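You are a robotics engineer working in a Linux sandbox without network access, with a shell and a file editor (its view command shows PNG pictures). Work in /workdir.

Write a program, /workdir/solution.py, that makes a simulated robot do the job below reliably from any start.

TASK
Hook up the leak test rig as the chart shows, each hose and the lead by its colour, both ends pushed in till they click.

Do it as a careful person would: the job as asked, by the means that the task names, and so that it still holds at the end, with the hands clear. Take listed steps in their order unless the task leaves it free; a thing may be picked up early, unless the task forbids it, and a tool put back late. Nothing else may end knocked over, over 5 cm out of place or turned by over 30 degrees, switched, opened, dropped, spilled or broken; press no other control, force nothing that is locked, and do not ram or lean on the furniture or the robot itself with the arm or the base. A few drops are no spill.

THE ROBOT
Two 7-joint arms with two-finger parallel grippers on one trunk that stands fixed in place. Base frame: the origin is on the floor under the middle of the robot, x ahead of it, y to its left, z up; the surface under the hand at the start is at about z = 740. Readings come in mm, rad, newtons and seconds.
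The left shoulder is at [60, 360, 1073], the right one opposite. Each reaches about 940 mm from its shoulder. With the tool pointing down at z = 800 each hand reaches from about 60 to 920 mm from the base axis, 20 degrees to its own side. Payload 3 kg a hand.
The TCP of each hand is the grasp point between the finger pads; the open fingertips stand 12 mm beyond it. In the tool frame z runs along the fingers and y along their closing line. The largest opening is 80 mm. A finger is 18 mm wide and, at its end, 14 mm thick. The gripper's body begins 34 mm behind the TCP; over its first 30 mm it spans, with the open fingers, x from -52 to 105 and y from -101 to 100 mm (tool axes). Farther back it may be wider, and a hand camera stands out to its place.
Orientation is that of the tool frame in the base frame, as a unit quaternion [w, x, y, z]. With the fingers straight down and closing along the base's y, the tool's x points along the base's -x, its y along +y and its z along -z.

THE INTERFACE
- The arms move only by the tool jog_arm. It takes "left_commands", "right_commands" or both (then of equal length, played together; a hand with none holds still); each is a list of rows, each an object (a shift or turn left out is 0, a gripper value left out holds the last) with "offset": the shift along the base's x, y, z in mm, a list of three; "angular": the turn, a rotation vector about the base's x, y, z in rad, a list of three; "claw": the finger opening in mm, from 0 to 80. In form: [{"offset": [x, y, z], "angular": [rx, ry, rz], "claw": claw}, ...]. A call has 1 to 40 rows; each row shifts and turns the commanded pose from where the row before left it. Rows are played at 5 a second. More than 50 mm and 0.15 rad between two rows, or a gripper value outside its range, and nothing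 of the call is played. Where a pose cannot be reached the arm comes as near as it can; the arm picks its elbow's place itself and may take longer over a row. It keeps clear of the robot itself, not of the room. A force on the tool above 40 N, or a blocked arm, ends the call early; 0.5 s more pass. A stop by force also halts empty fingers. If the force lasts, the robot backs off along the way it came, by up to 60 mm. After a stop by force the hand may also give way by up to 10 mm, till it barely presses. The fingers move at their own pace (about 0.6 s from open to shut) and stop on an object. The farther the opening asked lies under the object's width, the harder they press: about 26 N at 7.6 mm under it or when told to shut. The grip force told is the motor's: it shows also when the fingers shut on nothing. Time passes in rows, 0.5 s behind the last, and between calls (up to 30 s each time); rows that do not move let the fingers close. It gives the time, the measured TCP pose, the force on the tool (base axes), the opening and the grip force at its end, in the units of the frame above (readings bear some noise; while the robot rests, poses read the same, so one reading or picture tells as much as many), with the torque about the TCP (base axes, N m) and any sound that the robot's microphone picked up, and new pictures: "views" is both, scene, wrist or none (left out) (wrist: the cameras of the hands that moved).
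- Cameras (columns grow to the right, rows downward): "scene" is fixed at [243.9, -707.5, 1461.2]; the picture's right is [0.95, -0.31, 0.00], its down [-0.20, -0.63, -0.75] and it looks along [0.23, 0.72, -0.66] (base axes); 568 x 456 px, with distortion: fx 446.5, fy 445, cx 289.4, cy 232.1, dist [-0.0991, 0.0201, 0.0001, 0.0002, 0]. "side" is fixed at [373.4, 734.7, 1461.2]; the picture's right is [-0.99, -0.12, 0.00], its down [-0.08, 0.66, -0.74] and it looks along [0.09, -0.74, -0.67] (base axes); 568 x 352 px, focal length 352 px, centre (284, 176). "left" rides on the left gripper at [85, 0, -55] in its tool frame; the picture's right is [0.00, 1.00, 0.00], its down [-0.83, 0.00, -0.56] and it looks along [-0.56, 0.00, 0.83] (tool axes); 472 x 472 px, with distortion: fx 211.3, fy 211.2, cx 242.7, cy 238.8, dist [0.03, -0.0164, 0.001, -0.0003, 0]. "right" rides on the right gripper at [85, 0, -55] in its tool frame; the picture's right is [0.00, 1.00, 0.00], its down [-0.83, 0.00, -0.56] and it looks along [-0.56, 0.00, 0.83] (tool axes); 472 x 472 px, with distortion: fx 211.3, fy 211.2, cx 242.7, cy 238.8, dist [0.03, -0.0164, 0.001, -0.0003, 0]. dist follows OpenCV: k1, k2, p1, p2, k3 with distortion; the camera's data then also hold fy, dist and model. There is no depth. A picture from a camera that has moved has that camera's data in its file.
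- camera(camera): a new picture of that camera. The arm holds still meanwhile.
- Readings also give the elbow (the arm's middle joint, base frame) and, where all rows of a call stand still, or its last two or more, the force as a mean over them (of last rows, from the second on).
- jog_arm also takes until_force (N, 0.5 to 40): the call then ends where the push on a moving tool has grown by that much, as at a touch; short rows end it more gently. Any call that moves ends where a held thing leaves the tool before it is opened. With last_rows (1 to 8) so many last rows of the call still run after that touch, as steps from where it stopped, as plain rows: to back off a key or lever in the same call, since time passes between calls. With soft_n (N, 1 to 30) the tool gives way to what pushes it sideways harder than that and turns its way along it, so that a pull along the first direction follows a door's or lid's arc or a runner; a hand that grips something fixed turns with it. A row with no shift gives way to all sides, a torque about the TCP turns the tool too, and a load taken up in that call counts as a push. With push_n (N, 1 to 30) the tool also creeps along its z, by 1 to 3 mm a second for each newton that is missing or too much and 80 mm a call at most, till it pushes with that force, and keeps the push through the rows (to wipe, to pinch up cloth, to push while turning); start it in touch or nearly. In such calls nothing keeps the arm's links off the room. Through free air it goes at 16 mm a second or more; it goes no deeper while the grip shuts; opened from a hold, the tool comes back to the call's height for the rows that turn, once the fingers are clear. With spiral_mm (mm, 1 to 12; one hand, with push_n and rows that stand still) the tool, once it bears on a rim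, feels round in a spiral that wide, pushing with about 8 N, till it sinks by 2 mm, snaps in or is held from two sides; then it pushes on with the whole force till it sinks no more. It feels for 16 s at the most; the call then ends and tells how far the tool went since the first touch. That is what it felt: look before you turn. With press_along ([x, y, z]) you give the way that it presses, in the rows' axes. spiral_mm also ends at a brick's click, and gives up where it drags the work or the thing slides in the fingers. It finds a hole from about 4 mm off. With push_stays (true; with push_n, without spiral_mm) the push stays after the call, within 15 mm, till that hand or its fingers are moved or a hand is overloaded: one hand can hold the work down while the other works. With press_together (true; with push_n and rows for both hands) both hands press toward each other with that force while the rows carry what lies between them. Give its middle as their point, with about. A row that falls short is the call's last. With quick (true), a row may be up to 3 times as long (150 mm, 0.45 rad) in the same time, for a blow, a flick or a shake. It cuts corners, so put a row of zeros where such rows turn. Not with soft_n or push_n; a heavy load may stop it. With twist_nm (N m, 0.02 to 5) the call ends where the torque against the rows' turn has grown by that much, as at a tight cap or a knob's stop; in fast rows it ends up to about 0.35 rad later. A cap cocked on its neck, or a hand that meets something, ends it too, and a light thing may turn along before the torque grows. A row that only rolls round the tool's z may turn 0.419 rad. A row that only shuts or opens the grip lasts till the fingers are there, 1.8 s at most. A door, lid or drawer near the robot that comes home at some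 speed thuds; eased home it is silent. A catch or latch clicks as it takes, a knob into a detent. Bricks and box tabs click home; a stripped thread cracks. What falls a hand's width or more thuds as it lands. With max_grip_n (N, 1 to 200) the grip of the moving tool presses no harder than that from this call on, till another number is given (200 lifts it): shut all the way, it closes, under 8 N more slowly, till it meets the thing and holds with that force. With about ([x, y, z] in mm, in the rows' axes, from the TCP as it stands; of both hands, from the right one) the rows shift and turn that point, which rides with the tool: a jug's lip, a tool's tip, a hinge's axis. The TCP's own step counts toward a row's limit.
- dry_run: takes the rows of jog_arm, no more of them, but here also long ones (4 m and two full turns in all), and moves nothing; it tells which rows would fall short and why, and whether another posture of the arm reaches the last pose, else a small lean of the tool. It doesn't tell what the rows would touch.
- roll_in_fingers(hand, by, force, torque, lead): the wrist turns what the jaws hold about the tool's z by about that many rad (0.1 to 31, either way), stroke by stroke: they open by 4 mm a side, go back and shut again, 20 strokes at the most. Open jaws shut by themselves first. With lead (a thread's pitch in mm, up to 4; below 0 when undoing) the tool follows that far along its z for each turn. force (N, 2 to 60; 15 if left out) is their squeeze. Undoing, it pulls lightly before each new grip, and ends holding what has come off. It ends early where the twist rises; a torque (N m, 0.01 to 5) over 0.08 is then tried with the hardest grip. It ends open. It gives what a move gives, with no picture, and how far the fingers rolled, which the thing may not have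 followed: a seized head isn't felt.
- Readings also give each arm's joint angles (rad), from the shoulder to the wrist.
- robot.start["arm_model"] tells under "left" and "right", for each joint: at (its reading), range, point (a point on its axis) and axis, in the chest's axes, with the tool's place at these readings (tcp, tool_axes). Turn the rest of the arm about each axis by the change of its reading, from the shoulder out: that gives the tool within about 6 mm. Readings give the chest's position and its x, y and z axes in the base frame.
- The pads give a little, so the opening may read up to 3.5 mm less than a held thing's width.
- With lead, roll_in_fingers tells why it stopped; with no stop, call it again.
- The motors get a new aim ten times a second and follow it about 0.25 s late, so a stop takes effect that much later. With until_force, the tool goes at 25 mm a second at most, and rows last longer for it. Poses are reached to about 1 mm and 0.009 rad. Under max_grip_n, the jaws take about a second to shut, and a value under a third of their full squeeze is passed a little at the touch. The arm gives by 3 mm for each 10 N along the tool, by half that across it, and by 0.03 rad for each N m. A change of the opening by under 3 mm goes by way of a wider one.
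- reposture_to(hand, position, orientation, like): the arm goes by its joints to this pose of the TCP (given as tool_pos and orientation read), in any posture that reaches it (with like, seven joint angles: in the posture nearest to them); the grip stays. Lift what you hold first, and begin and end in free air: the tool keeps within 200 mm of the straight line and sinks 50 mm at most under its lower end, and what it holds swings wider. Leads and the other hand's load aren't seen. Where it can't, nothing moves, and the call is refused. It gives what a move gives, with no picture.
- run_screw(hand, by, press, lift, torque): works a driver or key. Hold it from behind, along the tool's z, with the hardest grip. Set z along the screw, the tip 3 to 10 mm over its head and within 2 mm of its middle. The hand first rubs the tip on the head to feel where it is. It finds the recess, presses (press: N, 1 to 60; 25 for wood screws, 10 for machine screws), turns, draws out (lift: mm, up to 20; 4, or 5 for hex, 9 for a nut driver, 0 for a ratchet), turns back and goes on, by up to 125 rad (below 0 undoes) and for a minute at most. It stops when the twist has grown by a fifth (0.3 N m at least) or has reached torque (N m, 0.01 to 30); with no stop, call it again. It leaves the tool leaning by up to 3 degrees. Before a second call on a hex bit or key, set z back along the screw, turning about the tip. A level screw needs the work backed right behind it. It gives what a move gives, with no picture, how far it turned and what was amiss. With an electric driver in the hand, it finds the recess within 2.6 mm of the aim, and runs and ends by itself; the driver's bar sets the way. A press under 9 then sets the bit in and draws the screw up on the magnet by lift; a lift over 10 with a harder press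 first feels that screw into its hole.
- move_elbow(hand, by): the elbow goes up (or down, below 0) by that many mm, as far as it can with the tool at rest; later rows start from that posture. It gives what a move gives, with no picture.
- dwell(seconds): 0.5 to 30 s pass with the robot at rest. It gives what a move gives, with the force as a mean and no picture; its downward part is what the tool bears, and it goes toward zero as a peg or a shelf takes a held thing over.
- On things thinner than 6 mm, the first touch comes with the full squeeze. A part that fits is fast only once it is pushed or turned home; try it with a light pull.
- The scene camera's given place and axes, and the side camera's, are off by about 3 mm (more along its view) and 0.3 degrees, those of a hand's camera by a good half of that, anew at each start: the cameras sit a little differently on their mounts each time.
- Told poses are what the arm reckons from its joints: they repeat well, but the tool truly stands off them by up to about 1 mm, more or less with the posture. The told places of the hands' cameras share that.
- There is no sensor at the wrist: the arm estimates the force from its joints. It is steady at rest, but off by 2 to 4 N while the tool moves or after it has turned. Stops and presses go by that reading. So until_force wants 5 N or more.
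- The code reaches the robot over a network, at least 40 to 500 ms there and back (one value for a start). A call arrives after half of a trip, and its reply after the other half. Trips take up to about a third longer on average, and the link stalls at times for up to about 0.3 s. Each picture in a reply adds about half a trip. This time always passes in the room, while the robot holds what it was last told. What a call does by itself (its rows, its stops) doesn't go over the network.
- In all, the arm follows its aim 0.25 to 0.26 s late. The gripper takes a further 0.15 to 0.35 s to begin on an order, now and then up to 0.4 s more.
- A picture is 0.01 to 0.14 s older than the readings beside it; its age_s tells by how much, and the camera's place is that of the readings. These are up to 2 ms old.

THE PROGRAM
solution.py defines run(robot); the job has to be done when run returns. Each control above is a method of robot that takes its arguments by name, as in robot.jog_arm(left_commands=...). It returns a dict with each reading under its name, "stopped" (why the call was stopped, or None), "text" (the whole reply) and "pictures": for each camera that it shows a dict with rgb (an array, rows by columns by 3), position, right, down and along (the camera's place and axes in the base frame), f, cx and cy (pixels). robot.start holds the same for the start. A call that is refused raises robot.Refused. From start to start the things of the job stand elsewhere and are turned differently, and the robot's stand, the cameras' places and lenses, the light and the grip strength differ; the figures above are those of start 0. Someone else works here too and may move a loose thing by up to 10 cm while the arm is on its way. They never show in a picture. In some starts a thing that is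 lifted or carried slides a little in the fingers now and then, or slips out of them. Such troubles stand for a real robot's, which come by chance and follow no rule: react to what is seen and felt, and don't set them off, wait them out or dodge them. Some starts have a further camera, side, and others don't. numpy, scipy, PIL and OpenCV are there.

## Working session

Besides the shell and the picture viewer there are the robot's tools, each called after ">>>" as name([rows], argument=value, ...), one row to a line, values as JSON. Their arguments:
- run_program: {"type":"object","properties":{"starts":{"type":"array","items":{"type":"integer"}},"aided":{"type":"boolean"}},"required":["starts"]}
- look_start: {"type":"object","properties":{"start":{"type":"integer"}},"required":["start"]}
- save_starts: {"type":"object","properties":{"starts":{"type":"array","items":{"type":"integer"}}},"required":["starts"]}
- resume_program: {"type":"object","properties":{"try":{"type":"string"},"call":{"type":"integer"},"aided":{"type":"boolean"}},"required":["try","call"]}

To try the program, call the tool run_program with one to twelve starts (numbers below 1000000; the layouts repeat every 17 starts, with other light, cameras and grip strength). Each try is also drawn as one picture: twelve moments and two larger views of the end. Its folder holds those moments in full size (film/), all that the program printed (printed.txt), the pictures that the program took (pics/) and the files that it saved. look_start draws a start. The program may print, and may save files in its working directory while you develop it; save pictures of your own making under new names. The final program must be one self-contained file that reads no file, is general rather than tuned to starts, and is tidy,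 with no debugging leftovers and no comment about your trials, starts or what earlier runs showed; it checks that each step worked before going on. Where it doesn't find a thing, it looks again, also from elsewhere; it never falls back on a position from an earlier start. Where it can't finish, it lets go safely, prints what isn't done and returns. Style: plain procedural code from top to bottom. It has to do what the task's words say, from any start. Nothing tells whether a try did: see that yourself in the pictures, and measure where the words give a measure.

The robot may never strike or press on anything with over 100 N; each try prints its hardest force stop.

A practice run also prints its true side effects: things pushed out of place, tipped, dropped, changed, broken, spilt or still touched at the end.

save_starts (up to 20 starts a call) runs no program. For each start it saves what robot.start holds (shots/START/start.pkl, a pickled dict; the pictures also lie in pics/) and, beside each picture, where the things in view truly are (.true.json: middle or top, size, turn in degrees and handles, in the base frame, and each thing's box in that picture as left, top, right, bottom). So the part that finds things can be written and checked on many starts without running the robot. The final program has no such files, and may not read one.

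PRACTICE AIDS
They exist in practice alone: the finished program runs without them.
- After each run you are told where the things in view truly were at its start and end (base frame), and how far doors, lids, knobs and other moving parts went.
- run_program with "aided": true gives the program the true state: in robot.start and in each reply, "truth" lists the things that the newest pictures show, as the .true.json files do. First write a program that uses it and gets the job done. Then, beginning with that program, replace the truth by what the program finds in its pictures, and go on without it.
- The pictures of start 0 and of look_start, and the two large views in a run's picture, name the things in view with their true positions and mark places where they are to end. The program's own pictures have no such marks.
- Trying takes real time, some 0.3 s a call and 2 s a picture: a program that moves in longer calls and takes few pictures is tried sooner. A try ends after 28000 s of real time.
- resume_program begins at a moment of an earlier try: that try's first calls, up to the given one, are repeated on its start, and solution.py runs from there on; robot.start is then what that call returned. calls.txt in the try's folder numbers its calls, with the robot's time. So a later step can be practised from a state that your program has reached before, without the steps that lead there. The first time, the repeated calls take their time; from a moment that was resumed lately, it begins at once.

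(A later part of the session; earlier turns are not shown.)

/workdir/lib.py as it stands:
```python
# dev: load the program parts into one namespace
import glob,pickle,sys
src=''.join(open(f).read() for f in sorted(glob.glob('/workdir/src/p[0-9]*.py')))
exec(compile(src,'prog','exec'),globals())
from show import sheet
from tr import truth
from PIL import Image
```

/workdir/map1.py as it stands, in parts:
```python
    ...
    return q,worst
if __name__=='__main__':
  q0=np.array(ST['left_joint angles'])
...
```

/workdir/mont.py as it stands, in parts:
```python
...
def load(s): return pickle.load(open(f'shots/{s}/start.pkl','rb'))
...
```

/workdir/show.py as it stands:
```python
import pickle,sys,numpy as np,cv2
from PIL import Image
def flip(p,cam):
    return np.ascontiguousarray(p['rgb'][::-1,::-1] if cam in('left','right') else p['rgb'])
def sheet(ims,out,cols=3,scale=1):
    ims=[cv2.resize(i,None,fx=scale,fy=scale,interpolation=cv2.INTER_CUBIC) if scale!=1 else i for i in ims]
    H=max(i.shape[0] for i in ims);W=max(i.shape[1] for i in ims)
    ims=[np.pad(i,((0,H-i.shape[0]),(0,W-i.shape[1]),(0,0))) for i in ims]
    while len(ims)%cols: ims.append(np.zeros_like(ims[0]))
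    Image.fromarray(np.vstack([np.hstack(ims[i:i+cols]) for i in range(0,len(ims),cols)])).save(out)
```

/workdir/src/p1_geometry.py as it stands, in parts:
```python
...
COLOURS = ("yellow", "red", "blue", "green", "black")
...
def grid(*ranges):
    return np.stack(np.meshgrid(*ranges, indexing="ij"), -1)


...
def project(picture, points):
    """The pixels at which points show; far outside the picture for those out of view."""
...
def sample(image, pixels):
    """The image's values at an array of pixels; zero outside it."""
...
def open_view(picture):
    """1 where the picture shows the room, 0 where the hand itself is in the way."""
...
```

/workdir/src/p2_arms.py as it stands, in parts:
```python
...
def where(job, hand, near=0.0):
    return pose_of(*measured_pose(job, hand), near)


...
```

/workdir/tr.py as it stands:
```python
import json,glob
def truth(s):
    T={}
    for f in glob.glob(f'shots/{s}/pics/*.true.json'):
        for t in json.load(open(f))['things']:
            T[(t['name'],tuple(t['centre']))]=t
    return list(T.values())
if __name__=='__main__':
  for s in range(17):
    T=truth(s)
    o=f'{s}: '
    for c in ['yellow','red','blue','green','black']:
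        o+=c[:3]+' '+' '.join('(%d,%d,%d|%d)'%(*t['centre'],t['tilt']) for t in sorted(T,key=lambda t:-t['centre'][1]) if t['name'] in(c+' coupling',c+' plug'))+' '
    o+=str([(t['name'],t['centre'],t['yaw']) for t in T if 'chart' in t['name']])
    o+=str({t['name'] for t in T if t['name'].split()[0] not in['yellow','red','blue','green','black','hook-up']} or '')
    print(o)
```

>>> run_program(starts=[27,28,29,30,31,32,33,35,37,38,41,42])

```text
start 27: the program ran to its end; ended at 16 s after 12 calls; force stops 0; side effects: none; picture: runs/010_start27/film.png
truly, at the start (base frame, mm): yellow hose middle [291.0, -96.0, 744.0]; yellow coupling middle [295.0, 149.0, 747.0], turned -80.0 degrees; yellow coupling middle [289.0, -341.0, 747.0], turned -114.0 degrees; red hose middle [327.0, -206.0, 744.0]; red coupling middle [314.0, 39.0, 747.0], turned -86.0 degrees; red coupling middle [348.0, -450.0, 747.0], turned -92.0 degrees; blue hose middle [356.0, -34.0, 744.0]; blue coupling middle [363.0, 211.0, 747.0], turned -137.0 degrees; blue coupling middle [349.0, -279.0, 747.0], turned -55.0 degrees; green hose middle [465.0, -184.0, 744.0]; green coupling middle [485.0, 60.0, 747.0], turned -107.0 degrees; green coupling middle [456.0, -428.0, 747.0], turned -82.0 degrees; black lead middle [440.0, -72.0, 743.0]; black plug middle [472.0, 168.0, 747.0], turned -94.0 degrees; black plug middle [375.0, -305.0, 747.0], turned -99.0 degrees; hook-up chart middle [722.0, -74.0, 920.0], turned -85.0 degrees
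truly, at the end (base frame, mm): yellow hose middle [291.0, -96.0, 744.0]; yellow coupling middle [295.0, 149.0, 747.0], turned -80.0 degrees; yellow coupling middle [289.0, -341.0, 747.0], turned -114.0 degrees; red hose middle [327.0, -206.0, 744.0]; red coupling middle [314.0, 39.0, 747.0], turned -86.0 degrees; red coupling middle [348.0, -450.0, 747.0], turned -92.0 degrees; blue hose middle [356.0, -34.0, 744.0]; blue coupling middle [363.0, 211.0, 747.0], turned -137.0 degrees; blue coupling middle [349.0, -279.0, 747.0], turned -55.0 degrees; green hose middle [465.0, -184.0, 744.0]; green coupling middle [485.0, 60.0, 747.0], turned -107.0 degrees; green coupling middle [456.0, -428.0, 747.0], turned -82.0 degrees; black lead middle [440.0, -72.0, 743.0]; black plug middle [472.0, 168.0, 747.0], turned -94.0 degrees; black plug middle [375.0, -305.0, 747.0], turned -99.0 degrees
[ 508.3 -112.9  740. ] 0.11 [ 311.  195.   86.   38.   -9.  -56. -104. -209. -260. -311.] 15.4

start 28: the program ran to its end; ended at 17 s after 12 calls; force stops 0; side effects: none; picture: runs/010_start28/film.png
truly, at the start (base frame, mm): yellow hose middle [325.0, 76.0, 744.0]; yellow coupling middle [365.0, 318.0, 747.0], turned -76.0 degrees; yellow coupling middle [285.0, -166.0, 747.0], turned -144.0 degrees; red hose middle [406.0, -130.0, 744.0]; red coupling middle [382.0, 114.0, 747.0], turned -136.0 degrees; red coupling middle [432.0, -373.0, 747.0], turned -84.0 degrees; blue hose middle [462.0, -44.0, 744.0]; blue coupling middle [479.0, 201.0, 747.0], turned -160.0 degrees; blue coupling middle [447.0, -288.0, 747.0], turned -46.0 degrees; green hose middle [375.0, -243.0, 745.0]; green coupling middle [420.0, -3.0, 748.0], turned 73.0 degrees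; green coupling middle [353.0, -487.0, 747.0], turned -105.0 degrees; black lead middle [452.0, 45.0, 744.0]; black plug middle [434.0, 287.0, 747.0], turned -70.0 degrees; black plug middle [488.0, -195.0, 747.0], turned 140.0 degrees; hook-up chart middle [786.0, -80.0, 920.0], turned -101.0 degrees
truly, at the end (base frame, mm): yellow hose middle [325.0, 76.0, 744.0]; yellow coupling middle [365.0, 318.0, 747.0], turned -76.0 degrees; yellow coupling middle [285.0, -166.0, 747.0], turned -144.0 degrees; red hose middle [406.0, -130.0, 744.0]; red coupling middle [382.0, 114.0, 747.0], turned -136.0 degrees; red coupling middle [432.0, -373.0, 747.0], turned -84.0 degrees; blue hose middle [462.0, -44.0, 744.0]; blue coupling middle [479.0, 201.0, 747.0], turned -160.0 degrees; blue coupling middle [447.0, -288.0, 747.0], turned -46.0 degrees; green hose middle [375.0, -243.0, 745.0]; green coupling middle [420.0, -3.0, 748.0], turned 73.0 degrees; green coupling middle [353.0, -487.0, 747.0], turned -105.0 degrees; black lead middle [452.0, 45.0, 744.0]; black plug middle [434.0, 287.0, 747.0], turned -70.0 degrees; black plug middle [488.0, -195.0, 747.0], turned 140.0 degrees
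[ 510.7 -112.7  740. ] -0.02 [ 314.  200.   91.   42.   -6.  -55. -103. -209. -262. -314.] 16.1

start 29: the program ran to its end; ended at 17 s after 12 calls; force stops 0; side effects: none; picture: runs/010_start29/film.png
truly, at the start (base frame, mm): yellow hose middle [302.0, 146.0, 744.0]; yellow coupling middle [325.0, 390.0, 747.0], turned -80.0 degrees; yellow coupling middle [281.0, -98.0, 747.0], turned -113.0 degrees; red hose middle [297.0, -82.0, 744.0]; red coupling middle [325.0, 162.0, 747.0], turned -91.0 degrees; red coupling middle [276.0, -326.0, 747.0], turned -107.0 degrees; blue hose middle [350.0, -9.0, 744.0]; blue coupling middle [338.0, 235.0, 747.0], turned -133.0 degrees; blue coupling middle [376.0, -253.0, 747.0], turned -49.0 degrees; green hose middle [457.0, -268.0, 744.0]; green coupling middle [471.0, -23.0, 747.0], turned -75.0 degrees; green coupling middle [437.0, -512.0, 747.0], turned -84.0 degrees; black lead middle [472.0, 58.0, 743.0]; black plug middle [454.0, 300.0, 747.0], turned -101.0 degrees; black plug middle [490.0, -184.0, 747.0], turned -78.0 degrees; hook-up chart middle [756.0, -132.0, 920.0], turned -92.0 degrees
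truly, at the end (base frame, mm): yellow hose middle [302.0, 146.0, 744.0]; yellow coupling middle [325.0, 390.0, 747.0], turned -80.0 degrees; yellow coupling middle [281.0, -98.0, 747.0], turned -113.0 degrees; red hose middle [297.0, -82.0, 744.0]; red coupling middle [325.0, 162.0, 747.0], turned -91.0 degrees; red coupling middle [276.0, -326.0, 747.0], turned -107.0 degrees; blue hose middle [350.0, -9.0, 744.0]; blue coupling middle [338.0, 235.0, 747.0], turned -133.0 degrees; blue coupling middle [376.0, -253.0, 747.0], turned -49.0 degrees; green hose middle [457.0, -268.0, 744.0]; green coupling middle [471.0, -23.0, 747.0], turned -75.0 degrees; green coupling middle [437.0, -512.0, 747.0], turned -84.0 degrees; black lead middle [472.0, 58.0, 743.0]; black plug middle [454.0, 300.0, 747.0], turned -101.0 degrees; black plug middle [490.0, -184.0, 747.0], turned -78.0 degrees
[509.9 -64.2 740. ] 0.09 [ 314.  199.   87.   39.   -9.  -56. -105. -211. -263. -314.] 16.3

start 30: the program ran to its end; ended at 15 s after 12 calls; force stops 0; side effects: none; picture: runs/010_start30/film.png
truly, at the start (base frame, mm): yellow hose middle [317.0, 60.0, 744.0]; yellow coupling middle [314.0, 305.0, 747.0], turned -66.0 degrees; yellow coupling middle [321.0, -185.0, 747.0], turned -134.0 degrees; red hose middle [378.0, -63.0, 744.0]; red coupling middle [374.0, 182.0, 747.0], turned -70.0 degrees; red coupling middle [381.0, -308.0, 747.0], turned -108.0 degrees; blue hose middle [471.0, 232.0, 745.0]; blue coupling middle [420.0, 471.0, 747.0], turned -171.0 degrees; blue coupling middle [514.0, -7.0, 747.0], turned -55.0 degrees; green hose middle [450.0, -96.0, 744.0]; green coupling middle [438.0, 149.0, 747.0], turned -79.0 degrees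; green coupling middle [464.0, -340.0, 747.0], turned -76.0 degrees; black lead middle [485.0, 176.0, 743.0]; black plug middle [490.0, 407.0, 747.0], turned -19.0 degrees; black plug middle [466.0, -60.0, 747.0], turned -33.0 degrees; hook-up chart middle [797.0, 133.0, 920.0], turned -91.0 degrees
truly, at the end (base frame, mm): yellow hose middle [317.0, 60.0, 744.0]; yellow coupling middle [314.0, 305.0, 747.0], turned -66.0 degrees; yellow coupling middle [321.0, -185.0, 747.0], turned -134.0 degrees; red hose middle [378.0, -63.0, 744.0]; red coupling middle [374.0, 182.0, 747.0], turned -70.0 degrees; red coupling middle [381.0, -308.0, 747.0], turned -108.0 degrees; blue hose middle [471.0, 232.0, 745.0]; blue coupling middle [420.0, 471.0, 747.0], turned -171.0 degrees; blue coupling middle [514.0, -7.0, 747.0], turned -55.0 degrees; green hose middle [450.0, -96.0, 744.0]; green coupling middle [438.0, 149.0, 747.0], turned -79.0 degrees; green coupling middle [464.0, -340.0, 747.0], turned -76.0 degrees; black lead middle [485.0, 176.0, 743.0]; black plug middle [490.0, 407.0, 747.0], turned -19.0 degrees; black plug middle [466.0, -60.0, 747.0], turned -33.0 degrees
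[561.6  37.1 740. ] -0.11 [ 316.  201.   91.   43.   -6.  -54. -102. -210. -264. -316.] 14.4

start 31: the program ran to its end; ended at 19 s after 12 calls; force stops 0; side effects: none; picture: runs/010_start31/film.png
truly, at the start (base frame, mm): yellow hose middle [332.0, 136.0, 744.0]; yellow coupling middle [325.0, 381.0, 747.0], turned -64.0 degrees; yellow coupling middle [339.0, -109.0, 747.0], turned -137.0 degrees; red hose middle [362.0, -151.0, 744.0]; red coupling middle [350.0, 94.0, 747.0], turned -69.0 degrees; red coupling middle [373.0, -396.0, 747.0], turned -101.0 degrees; blue hose middle [425.0, 19.0, 744.0]; blue coupling middle [453.0, 262.0, 747.0], turned -149.0 degrees; blue coupling middle [396.0, -225.0, 747.0], turned -50.0 degrees; green hose middle [483.0, -196.0, 744.0]; green coupling middle [445.0, 46.0, 747.0], turned -70.0 degrees; green coupling middle [522.0, -438.0, 747.0], turned -64.0 degrees; black lead middle [523.0, -42.0, 743.0]; black plug middle [496.0, 199.0, 747.0], turned -100.0 degrees; black plug middle [550.0, -283.0, 747.0], turned -79.0 degrees; seals bin middle [913.0, 390.0, 1103.0], turned -90.0 degrees
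truly, at the end (base frame, mm): yellow hose middle [332.0, 136.0, 744.0]; yellow coupling middle [325.0, 381.0, 747.0], turned -64.0 degrees; yellow coupling middle [339.0, -109.0, 747.0], turned -137.0 degrees; red hose middle [362.0, -151.0, 744.0]; red coupling middle [350.0, 94.0, 747.0], turned -69.0 degrees; red coupling middle [373.0, -396.0, 747.0], turned -101.0 degrees; blue hose middle [425.0, 19.0, 744.0]; blue coupling middle [453.0, 262.0, 747.0], turned -149.0 degrees; blue coupling middle [396.0, -225.0, 747.0], turned -50.0 degrees; green hose middle [483.0, -196.0, 744.0]; green coupling middle [445.0, 46.0, 747.0], turned -70.0 degrees; green coupling middle [522.0, -438.0, 747.0], turned -64.0 degrees; black lead middle [523.0, -42.0, 743.0]; black plug middle [496.0, 199.0, 747.0], turned -100.0 degrees; black plug middle [550.0, -283.0, 747.0], turned -79.0 degrees
[558.3 -61.6 740. ] -0.19 [ 311.  195.   86.   39.   -9.  -57. -104. -209. -261. -311.] 18.4

start 32: the program ran to its end; ended at 19 s after 12 calls; force stops 0; side effects: none; picture: runs/010_start32/film.png
truly, at the start (base frame, mm): yellow hose middle [479.0, -97.0, 744.0]; yellow coupling middle [467.0, 147.0, 747.0], turned -64.0 degrees; yellow coupling middle [492.0, -342.0, 747.0], turned -132.0 degrees; red hose middle [459.0, -218.0, 744.0]; red coupling middle [454.0, 27.0, 747.0], turned -69.0 degrees; red coupling middle [463.0, -463.0, 747.0], turned -107.0 degrees; blue hose middle [574.0, 9.0, 745.0]; blue coupling middle [511.0, 245.0, 747.0], turned -124.0 degrees; blue coupling middle [631.0, -229.0, 748.0], turned 102.0 degrees; green hose middle [608.0, -234.0, 745.0]; green coupling middle [511.0, -13.0, 747.0], turned 25.0 degrees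; green coupling middle [656.0, -472.0, 747.0], turned -90.0 degrees; black lead middle [607.0, -68.0, 743.0]; black plug middle [632.0, 173.0, 747.0], turned -136.0 degrees; black plug middle [582.0, -309.0, 747.0], turned -89.0 degrees; hook-up chart middle [900.0, -3.0, 920.0], turned -74.0 degrees
truly, at the end (base frame, mm): yellow hose middle [479.0, -97.0, 744.0]; yellow coupling middle [467.0, 147.0, 747.0], turned -64.0 degrees; yellow coupling middle [492.0, -342.0, 747.0], turned -132.0 degrees; red hose middle [459.0, -218.0, 744.0]; red coupling middle [454.0, 27.0, 747.0], turned -69.0 degrees; red coupling middle [463.0, -463.0, 747.0], turned -107.0 degrees; blue hose middle [574.0, 9.0, 745.0]; blue coupling middle [511.0, 245.0, 747.0], turned -124.0 degrees; blue coupling middle [631.0, -229.0, 748.0], turned 102.0 degrees; green hose middle [608.0, -234.0, 745.0]; green coupling middle [511.0, -13.0, 747.0], turned 25.0 degrees; green coupling middle [656.0, -472.0, 747.0], turned -90.0 degrees; black lead middle [607.0, -68.0, 743.0]; black plug middle [632.0, 173.0, 747.0], turned -136.0 degrees; black plug middle [582.0, -309.0, 747.0], turned -89.0 degrees
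[657.9 -62.7 740. ] 0.14 [ 312.  197.   88.   40.   -8.  -56. -103. -208. -260. -312.] 18.0

start 33: the program ran to its end; ended at 13 s after 12 calls; force stops 0; side effects: none; picture: runs/010_start33/film.png
truly, at the start (base frame, mm): yellow hose middle [332.0, 52.0, 744.0]; yellow coupling middle [341.0, 297.0, 747.0], turned -69.0 degrees; yellow coupling middle [324.0, -193.0, 747.0], turned -136.0 degrees; red hose middle [384.0, 43.0, 744.0]; red coupling middle [389.0, 288.0, 747.0], turned -75.0 degrees; red coupling middle [379.0, -202.0, 747.0], turned -95.0 degrees; blue hose middle [422.0, 222.0, 744.0]; blue coupling middle [447.0, 466.0, 747.0], turned -141.0 degrees; blue coupling middle [411.0, -22.0, 747.0], turned -49.0 degrees; green hose middle [516.0, -37.0, 745.0]; green coupling middle [549.0, 205.0, 748.0], turned 83.0 degrees; green coupling middle [504.0, -282.0, 747.0], turned -26.0 degrees; black lead middle [516.0, 103.0, 743.0]; black plug middle [499.0, 343.0, 747.0], turned -173.0 degrees; black plug middle [522.0, -136.0, 747.0], turned -117.0 degrees; hook-up chart middle [842.0, 63.0, 920.0], turned -98.0 degrees
truly, at the end (base frame, mm): yellow hose middle [332.0, 52.0, 744.0]; yellow coupling middle [341.0, 297.0, 747.0], turned -69.0 degrees; yellow coupling middle [324.0, -193.0, 747.0], turned -136.0 degrees; red hose middle [384.0, 43.0, 744.0]; red coupling middle [389.0, 288.0, 747.0], turned -75.0 degrees; red coupling middle [379.0, -202.0, 747.0], turned -95.0 degrees; blue hose middle [422.0, 222.0, 744.0]; blue coupling middle [447.0, 466.0, 747.0], turned -141.0 degrees; blue coupling middle [411.0, -22.0, 747.0], turned -49.0 degrees; green hose middle [516.0, -37.0, 745.0]; green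 coupling middle [549.0, 205.0, 748.0], turned 83.0 degrees; green coupling middle [504.0, -282.0, 747.0], turned -26.0 degrees; black lead middle [516.0, 103.0, 743.0]; black plug middle [499.0, 343.0, 747.0], turned -173.0 degrees; black plug middle [522.0, -136.0, 747.0], turned -117.0 degrees
[560.8  34.6 740. ] -0.14 [ 312.  196.   88.   40.   -8.  -56. -103. -207. -260. -312.] 13.0

start 35: the program ran to its end; ended at 18 s after 12 calls; force stops 0; side effects: none; picture: runs/010_start35/film.png
truly, at the start (base frame, mm): yellow hose middle [435.0, 113.0, 744.0]; yellow coupling middle [445.0, 358.0, 747.0], turned -69.0 degrees; yellow coupling middle [425.0, -132.0, 747.0], turned -137.0 degrees; red hose middle [539.0, -203.0, 744.0]; red coupling middle [481.0, 33.0, 747.0], turned -150.0 degrees; red coupling middle [603.0, -438.0, 747.0], turned -141.0 degrees; blue hose middle [572.0, -96.0, 744.0]; blue coupling middle [544.0, 147.0, 747.0], turned -139.0 degrees; blue coupling middle [599.0, -339.0, 747.0], turned -34.0 degrees; green hose middle [525.0, -268.0, 745.0]; green coupling middle [545.0, -24.0, 747.0], turned 43.0 degrees; green coupling middle [537.0, -510.0, 747.0], turned -53.0 degrees; black lead middle [630.0, 46.0, 743.0]; black plug middle [608.0, 287.0, 747.0], turned -101.0 degrees; black plug middle [651.0, -196.0, 747.0], turned -80.0 degrees; seals bin middle [1013.0, 390.0, 1103.0], turned -90.0 degrees
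truly, at the end (base frame, mm): yellow hose middle [435.0, 113.0, 744.0]; yellow coupling middle [445.0, 358.0, 747.0], turned -69.0 degrees; yellow coupling middle [425.0, -132.0, 747.0], turned -137.0 degrees; red hose middle [539.0, -203.0, 744.0]; red coupling middle [481.0, 33.0, 747.0], turned -150.0 degrees; red coupling middle [603.0, -438.0, 747.0], turned -141.0 degrees; blue hose middle [572.0, -96.0, 744.0]; blue coupling middle [544.0, 147.0, 747.0], turned -139.0 degrees; blue coupling middle [599.0, -339.0, 747.0], turned -34.0 degrees; green hose middle [525.0, -268.0, 745.0]; green coupling middle [545.0, -24.0, 747.0], turned 43.0 degrees; green coupling middle [537.0, -510.0, 747.0], turned -53.0 degrees; black lead middle [630.0, 46.0, 743.0]; black plug middle [608.0, 287.0, 747.0], turned -101.0 degrees; black plug middle [651.0, -196.0, 747.0], turned -80.0 degrees
[659.9 -65.6 740. ] 0.18 [ 314.  200.   91.   43.   -5.  -54. -101. -209. -262. -314.] 17.5

start 37: the program ran to its end; ended at 19 s after 12 calls; force stops 0; side effects: none; picture: runs/010_start37/film.png
truly, at the start (base frame, mm): yellow hose middle [291.0, 92.0, 744.0]; yellow coupling middle [324.0, 335.0, 747.0], turned -25.0 degrees; yellow coupling middle [258.0, -150.0, 747.0], turned -153.0 degrees; red hose middle [293.0, -47.0, 745.0]; red coupling middle [258.0, 194.0, 747.0], turned 65.0 degrees; red coupling middle [298.0, -292.0, 747.0], turned -98.0 degrees; blue hose middle [435.0, 126.0, 745.0]; blue coupling middle [393.0, 367.0, 747.0], turned -117.0 degrees; blue coupling middle [491.0, -113.0, 748.0], turned 105.0 degrees; green hose middle [331.0, -129.0, 744.0]; green coupling middle [321.0, 116.0, 747.0], turned -74.0 degrees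; green coupling middle [341.0, -374.0, 747.0], turned -65.0 degrees; black lead middle [462.0, -58.0, 743.0]; black plug middle [488.0, 182.0, 747.0], turned -93.0 degrees; black plug middle [433.0, -298.0, 747.0], turned -102.0 degrees; seals bin middle [863.0, 390.0, 1103.0], turned -90.0 degrees
truly, at the end (base frame, mm): yellow hose middle [291.0, 92.0, 744.0]; yellow coupling middle [324.0, 335.0, 747.0], turned -25.0 degrees; yellow coupling middle [258.0, -150.0, 747.0], turned -153.0 degrees; red hose middle [293.0, -47.0, 745.0]; red coupling middle [258.0, 194.0, 747.0], turned 65.0 degrees; red coupling middle [298.0, -292.0, 747.0], turned -98.0 degrees; blue hose middle [435.0, 126.0, 745.0]; blue coupling middle [393.0, 367.0, 747.0], turned -117.0 degrees; blue coupling middle [491.0, -113.0, 748.0], turned 105.0 degrees; green hose middle [331.0, -129.0, 744.0]; green coupling middle [321.0, 116.0, 747.0], turned -74.0 degrees; green coupling middle [341.0, -374.0, 747.0], turned -65.0 degrees; black lead middle [462.0, -58.0, 743.0]; black plug middle [488.0, 182.0, 747.0], turned -93.0 degrees; black plug middle [433.0, -298.0, 747.0], turned -102.0 degrees
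[509.8 -63.2 740. ] -0.15 [ 313.  197.   87.   39.   -9.  -56. -103. -210. -262. -313.] 19.1

start 38: the program ran to its end; ended at 13 s after 12 calls; force stops 0; side effects: none; picture: runs/010_start38/film.png
truly, at the start (base frame, mm): yellow hose middle [265.0, 170.0, 744.0]; yellow coupling middle [258.0, 415.0, 747.0], turned -65.0 degrees; yellow coupling middle [272.0, -75.0, 747.0], turned -133.0 degrees; red hose middle [337.0, 69.0, 744.0]; red coupling middle [313.0, 313.0, 747.0], turned -65.0 degrees; red coupling middle [361.0, -174.0, 747.0], turned -103.0 degrees; blue hose middle [434.0, 61.0, 744.0]; blue coupling middle [409.0, 305.0, 747.0], turned -102.0 degrees; blue coupling middle [462.0, -183.0, 747.0], turned -43.0 degrees; green hose middle [409.0, -69.0, 744.0]; green coupling middle [402.0, 176.0, 747.0], turned -76.0 degrees; green coupling middle [415.0, -314.0, 747.0], turned -67.0 degrees; black lead middle [479.0, 221.0, 743.0]; black plug middle [493.0, 463.0, 747.0], turned -107.0 degrees; black plug middle [499.0, -18.0, 747.0], turned -57.0 degrees; hook-up chart middle [756.0, 66.0, 920.0], turned -96.0 degrees
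truly, at the end (base frame, mm): yellow hose middle [265.0, 170.0, 744.0]; yellow coupling middle [258.0, 415.0, 747.0], turned -65.0 degrees; yellow coupling middle [272.0, -75.0, 747.0], turned -133.0 degrees; red hose middle [337.0, 69.0, 744.0]; red coupling middle [313.0, 313.0, 747.0], turned -65.0 degrees; red coupling middle [361.0, -174.0, 747.0], turned -103.0 degrees; blue hose middle [434.0, 61.0, 744.0]; blue coupling middle [409.0, 305.0, 747.0], turned -102.0 degrees; blue coupling middle [462.0, -183.0, 747.0], turned -43.0 degrees; green hose middle [409.0, -69.0, 744.0]; green coupling middle [402.0, 176.0, 747.0], turned -76.0 degrees; green coupling middle [415.0, -314.0, 747.0], turned -67.0 degrees; black lead middle [479.0, 221.0, 743.0]; black plug middle [493.0, 463.0, 747.0], turned -107.0 degrees; black plug middle [499.0, -18.0, 747.0], turned -57.0 degrees
[508.6  85.7 740. ] -0.07 [ 312.  198.   90.   42.   -6.  -54. -101. -208. -261. -312.] 12.7

start 41: the program ran to its end; ended at 16 s after 12 calls; force stops 0; side effects: none; picture: runs/010_start41/film.png
truly, at the start (base frame, mm): yellow hose middle [497.0, 142.0, 744.0]; yellow coupling middle [457.0, 384.0, 747.0], turned -64.0 degrees; yellow coupling middle [534.0, -100.0, 747.0], turned -103.0 degrees; red hose middle [497.0, -94.0, 744.0]; red coupling middle [467.0, 149.0, 747.0], turned -66.0 degrees; red coupling middle [530.0, -337.0, 747.0], turned -72.0 degrees; blue hose middle [558.0, 68.0, 744.0]; blue coupling middle [565.0, 312.0, 747.0], turned -143.0 degrees; blue coupling middle [583.0, -174.0, 748.0], turned 104.0 degrees; green hose middle [593.0, -18.0, 745.0]; green coupling middle [650.0, 220.0, 748.0], turned 77.0 degrees;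 green coupling middle [541.0, -258.0, 747.0], turned -76.0 degrees; black lead middle [631.0, 64.0, 743.0]; black plug middle [632.0, 307.0, 747.0], turned -104.0 degrees; black plug middle [626.0, -178.0, 747.0], turned -81.0 degrees; hook-up chart middle [918.0, -12.0, 920.0], turned -99.0 degrees
truly, at the end (base frame, mm): yellow hose middle [497.0, 142.0, 744.0]; yellow coupling middle [457.0, 384.0, 747.0], turned -64.0 degrees; yellow coupling middle [534.0, -100.0, 747.0], turned -103.0 degrees; red hose middle [497.0, -94.0, 744.0]; red coupling middle [467.0, 149.0, 747.0], turned -66.0 degrees; red coupling middle [530.0, -337.0, 747.0], turned -72.0 degrees; blue hose middle [558.0, 68.0, 744.0]; blue coupling middle [565.0, 312.0, 747.0], turned -143.0 degrees; blue coupling middle [583.0, -174.0, 748.0], turned 104.0 degrees; green hose middle [593.0, -18.0, 745.0]; green coupling middle [650.0, 220.0, 748.0], turned 77.0 degrees; green coupling middle [541.0, -258.0, 747.0], turned -76.0 degrees; black lead middle [631.0, 64.0, 743.0]; black plug middle [632.0, 307.0, 747.0], turned -104.0 degrees; black plug middle [626.0, -178.0, 747.0], turned -81.0 degrees
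[656.3  85.6 740. ] 0.05 [ 312.  198.   89.   40.   -8.  -55. -103. -209. -260. -312.] 15.4

start 42: the program ran to its end; ended at 18 s after 12 calls; force stops 0; side effects: none; picture: runs/010_start42/film.png
truly, at the start (base frame, mm): yellow hose middle [493.0, 133.0, 744.0]; yellow coupling middle [514.0, 377.0, 747.0], turned -72.0 degrees; yellow coupling middle [471.0, -111.0, 747.0], turned -140.0 degrees; red hose middle [544.0, -92.0, 744.0]; red coupling middle [530.0, 152.0, 747.0], turned -67.0 degrees; red coupling middle [558.0, -337.0, 747.0], turned -105.0 degrees; blue hose middle [697.0, 204.0, 744.0]; blue coupling middle [703.0, 449.0, 747.0], turned -143.0 degrees; blue coupling middle [691.0, -41.0, 747.0], turned -45.0 degrees; green hose middle [589.0, -183.0, 744.0]; green coupling middle [577.0, 62.0, 747.0], turned -76.0 degrees; green coupling middle [602.0, -428.0, 747.0], turned -70.0 degrees; black lead middle [632.0, -4.0, 743.0]; black plug middle [642.0, 238.0, 747.0], turned -109.0 degrees; black plug middle [622.0, -246.0, 747.0], turned -88.0 degrees
truly, at the end (base frame, mm): yellow hose middle [493.0, 133.0, 744.0]; yellow coupling middle [514.0, 377.0, 747.0], turned -72.0 degrees; yellow coupling middle [471.0, -111.0, 747.0], turned -140.0 degrees; red hose middle [544.0, -92.0, 744.0]; red coupling middle [530.0, 152.0, 747.0], turned -67.0 degrees; red coupling middle [558.0, -337.0, 747.0], turned -105.0 degrees; blue hose middle [697.0, 204.0, 744.0]; blue coupling middle [703.0, 449.0, 747.0], turned -143.0 degrees; blue coupling middle [691.0, -41.0, 747.0], turned -45.0 degrees; green hose middle [589.0, -183.0, 744.0]; green coupling middle [577.0, 62.0, 747.0], turned -76.0 degrees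; green coupling middle [602.0, -428.0, 747.0], turned -70.0 degrees; black lead middle [632.0, -4.0, 743.0]; black plug middle [642.0, 238.0, 747.0], turned -109.0 degrees; black plug middle [622.0, -246.0, 747.0], turned -88.0 degrees
[707.8 -13.1 740. ] -0.5 [ 312.  199.   87.   40.   -8.  -57. -104. -211. -263. -312.] 17.0
```

```bash
cd /workdir && cat > t4.py <<'EOF'
from lib import *
D={}
for f in sorted(glob.glob('runs/010_*/data.pkl')):
    s=int(f.split('start')[1].split('/')[0]); D[s]=pickle.load(open(f,'rb'))
    for p in D[s]['survey']+[D[s]['chart']]: p.rgb=p.rgb.astype(np.float32)
if __name__=='__main__':
  G=grid(np.arange(40,-400,-2.),np.arange(860,-860,-2.),[4.])[:,:,0]
  ims=[]
  for s,d in D.items():
    best=np.full(G.shape[:2],1e9);im=np.zeros(G.shape,np.float32)
    for p in d['survey']:
        px=project(p,G);v=sample(open_view(p),px)>0.99
        dist=np.where(v,np.linalg.norm(G-p.place,axis=-1),1e9)
        m=dist<best; im[m]=sample(p.rgb,px)[m]; best=np.minimum(best,dist)
    im=im.astype(np.uint8).copy()
    for y in range(-800,801,100): cv2.line(im,((860-y)//2,0),((860-y)//2,5),(255,0,0))
    for x in range(0,-400,-100): cv2.line(im,(0,(40-x)//2),(8,(40-x)//2),(255,0,0))
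    cv2.putText(im,str(s),(20,20),0,.6,(255,0,255),2)
    ims.append(im)
  sheet(ims,'v/a.png',2)
EOF
python t4.py
```

```text
(no output)
```

View /workdir/v/a.png

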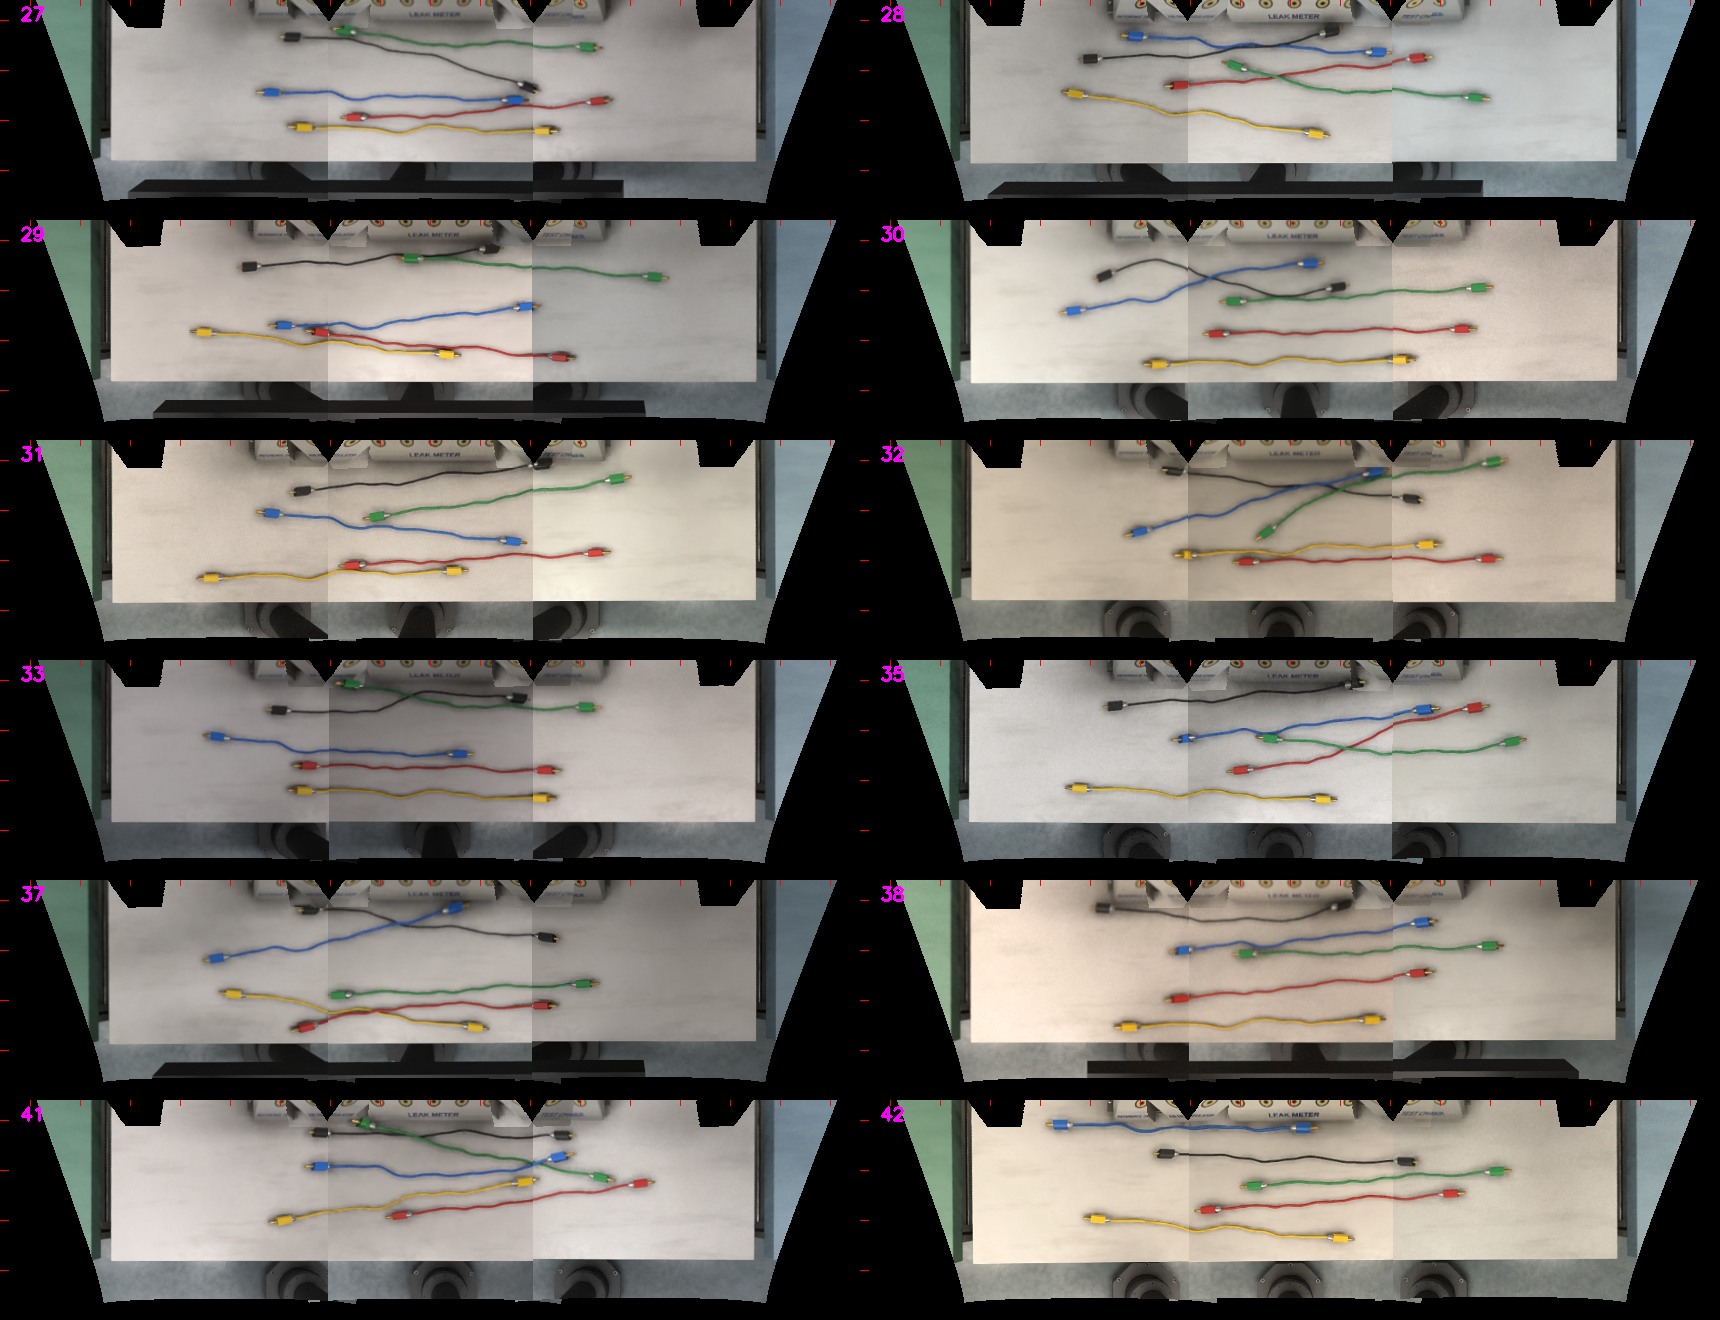

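```bash
cd /workdir
cat > t5.py <<'EOF'
from t4 import *
np.set_printoptions(precision=2,suppress=True,linewidth=200)
R={c:[] for c in COLOURS}
for s,d in D.items():
    for t in truth(s%17):
        if t['name'].split()[-1] in('coupling','plug'):
            c=(np.array(t['centre'])-d['origin'])@d['axes']
            p=min(d['survey'],key=lambda p:np.linalg.norm(p.place-c))
            G=grid(np.arange(-40,41,1.),np.arange(-40,41,1.),[3.])[:,:,0]+c
            im=sample(p.rgb,project(p,G))
            bg=np.percentile(im.reshape(-1,3),70,axis=0)
            r=np.median(im[37:44,35:46].reshape(-1,3),0)/bg
            R[t['name'].split()[0]].append(r)
for c in R:
    a=np.array(R[c]); ch=a-a.mean(1,keepdims=True); n=np.linalg.norm(ch,axis=1); u=ch/n[:,None]; m=u.mean(0); m/=np.linalg.norm(m)
    print(c,len(a),np.median(a,0),a.min(0),a.max(0),'dir',m,'maxang',np.degrees(np.arccos((u@m).min())).round(),'norm',n.min().round(2),np.median(n).round(2),n.max().round(2))
sheet([np.ascontiguousarray(d['chart'].rgb[::-1,::-1][120:380,60:460]).astype(np.uint8) for d in D.values()],'v/a.png',4)
EOF
python t5.py
```

```text
yellow 24 [1.1  0.95 0.3 ] [1.08 0.92 0.16] [1.2  1.04 0.4 ] dir [ 0.53  0.27 -0.8 ] maxang 2.0 norm 0.54 0.6 0.76
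red 24 [0.94 0.33 0.31] [0.9  0.27 0.24] [0.98 0.43 0.43] dir [ 0.82 -0.39 -0.42] maxang 1.0 norm 0.41 0.5 0.54
blue 24 [0.26 0.56 1.03] [0.22 0.52 0.96] [0.31 0.66 1.2 ] dir [-0.65 -0.1   0.75] maxang 2.0 norm 0.5 0.56 0.64
green 24 [0.32 0.76 0.44] [0.27 0.72 0.39] [0.39 0.95 0.56] dir [-0.58  0.79 -0.21] maxang 2.0 norm 0.29 0.33 0.41
black 24 [0.27 0.27 0.28] [0.22 0.21 0.21] [0.38 0.38 0.39] dir [-0.31 -0.5   0.81] maxang 165.0 norm 0.0 0.01 0.01
```

View /workdir/v/a.png

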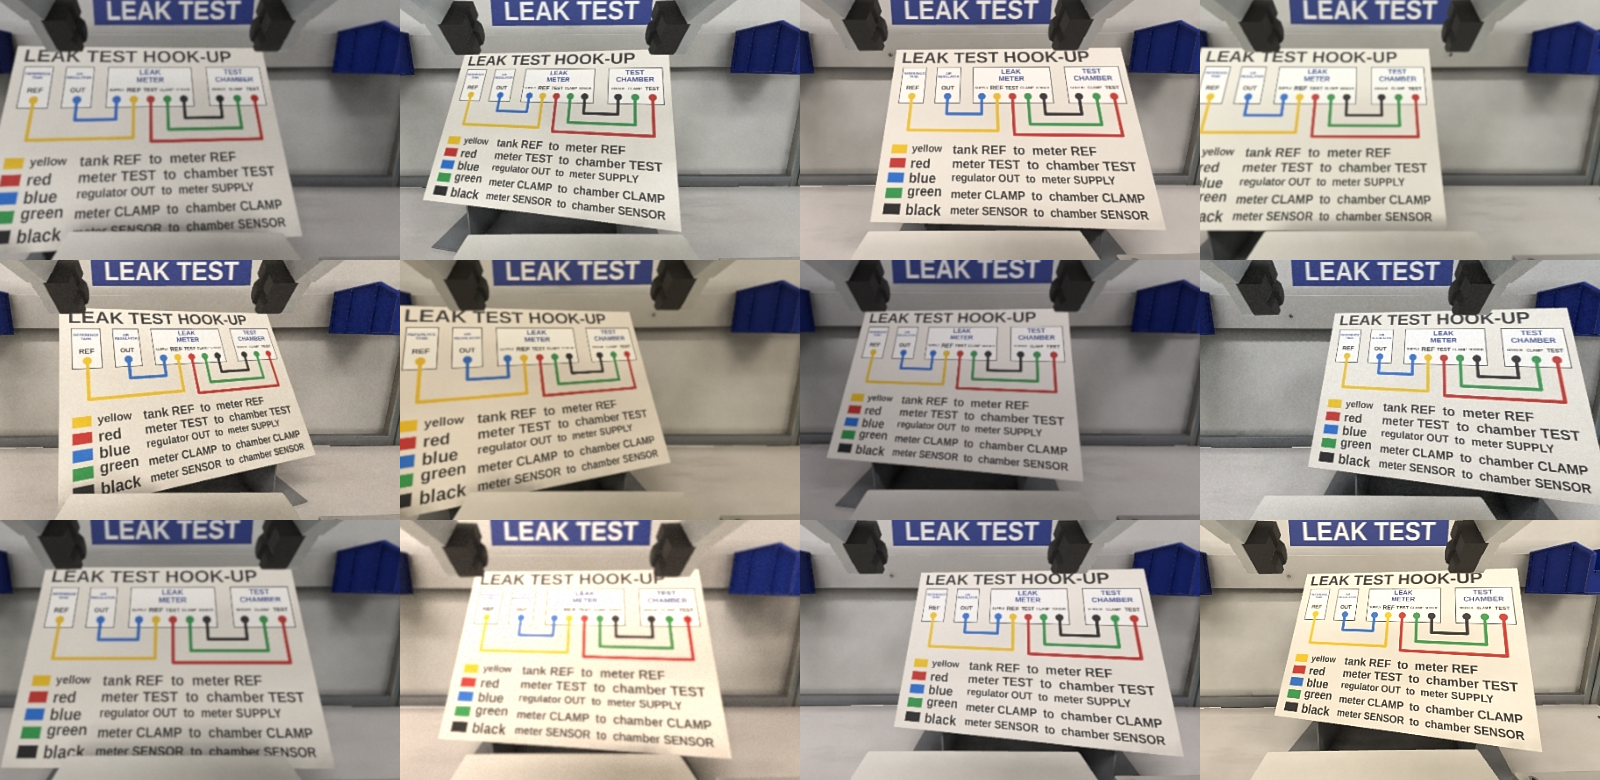

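```bash
cd /workdir && python - <<'EOF'
from show import *
import glob
ims=[np.array(Image.open(f).convert('RGB')) for f in ['shots/4/pics/000_scene.png']+glob.glob('shots/0/pics/000_side.png')]
sheet(ims,'v/a.png',2,1.4)
EOF
```

```text
(no output)
```

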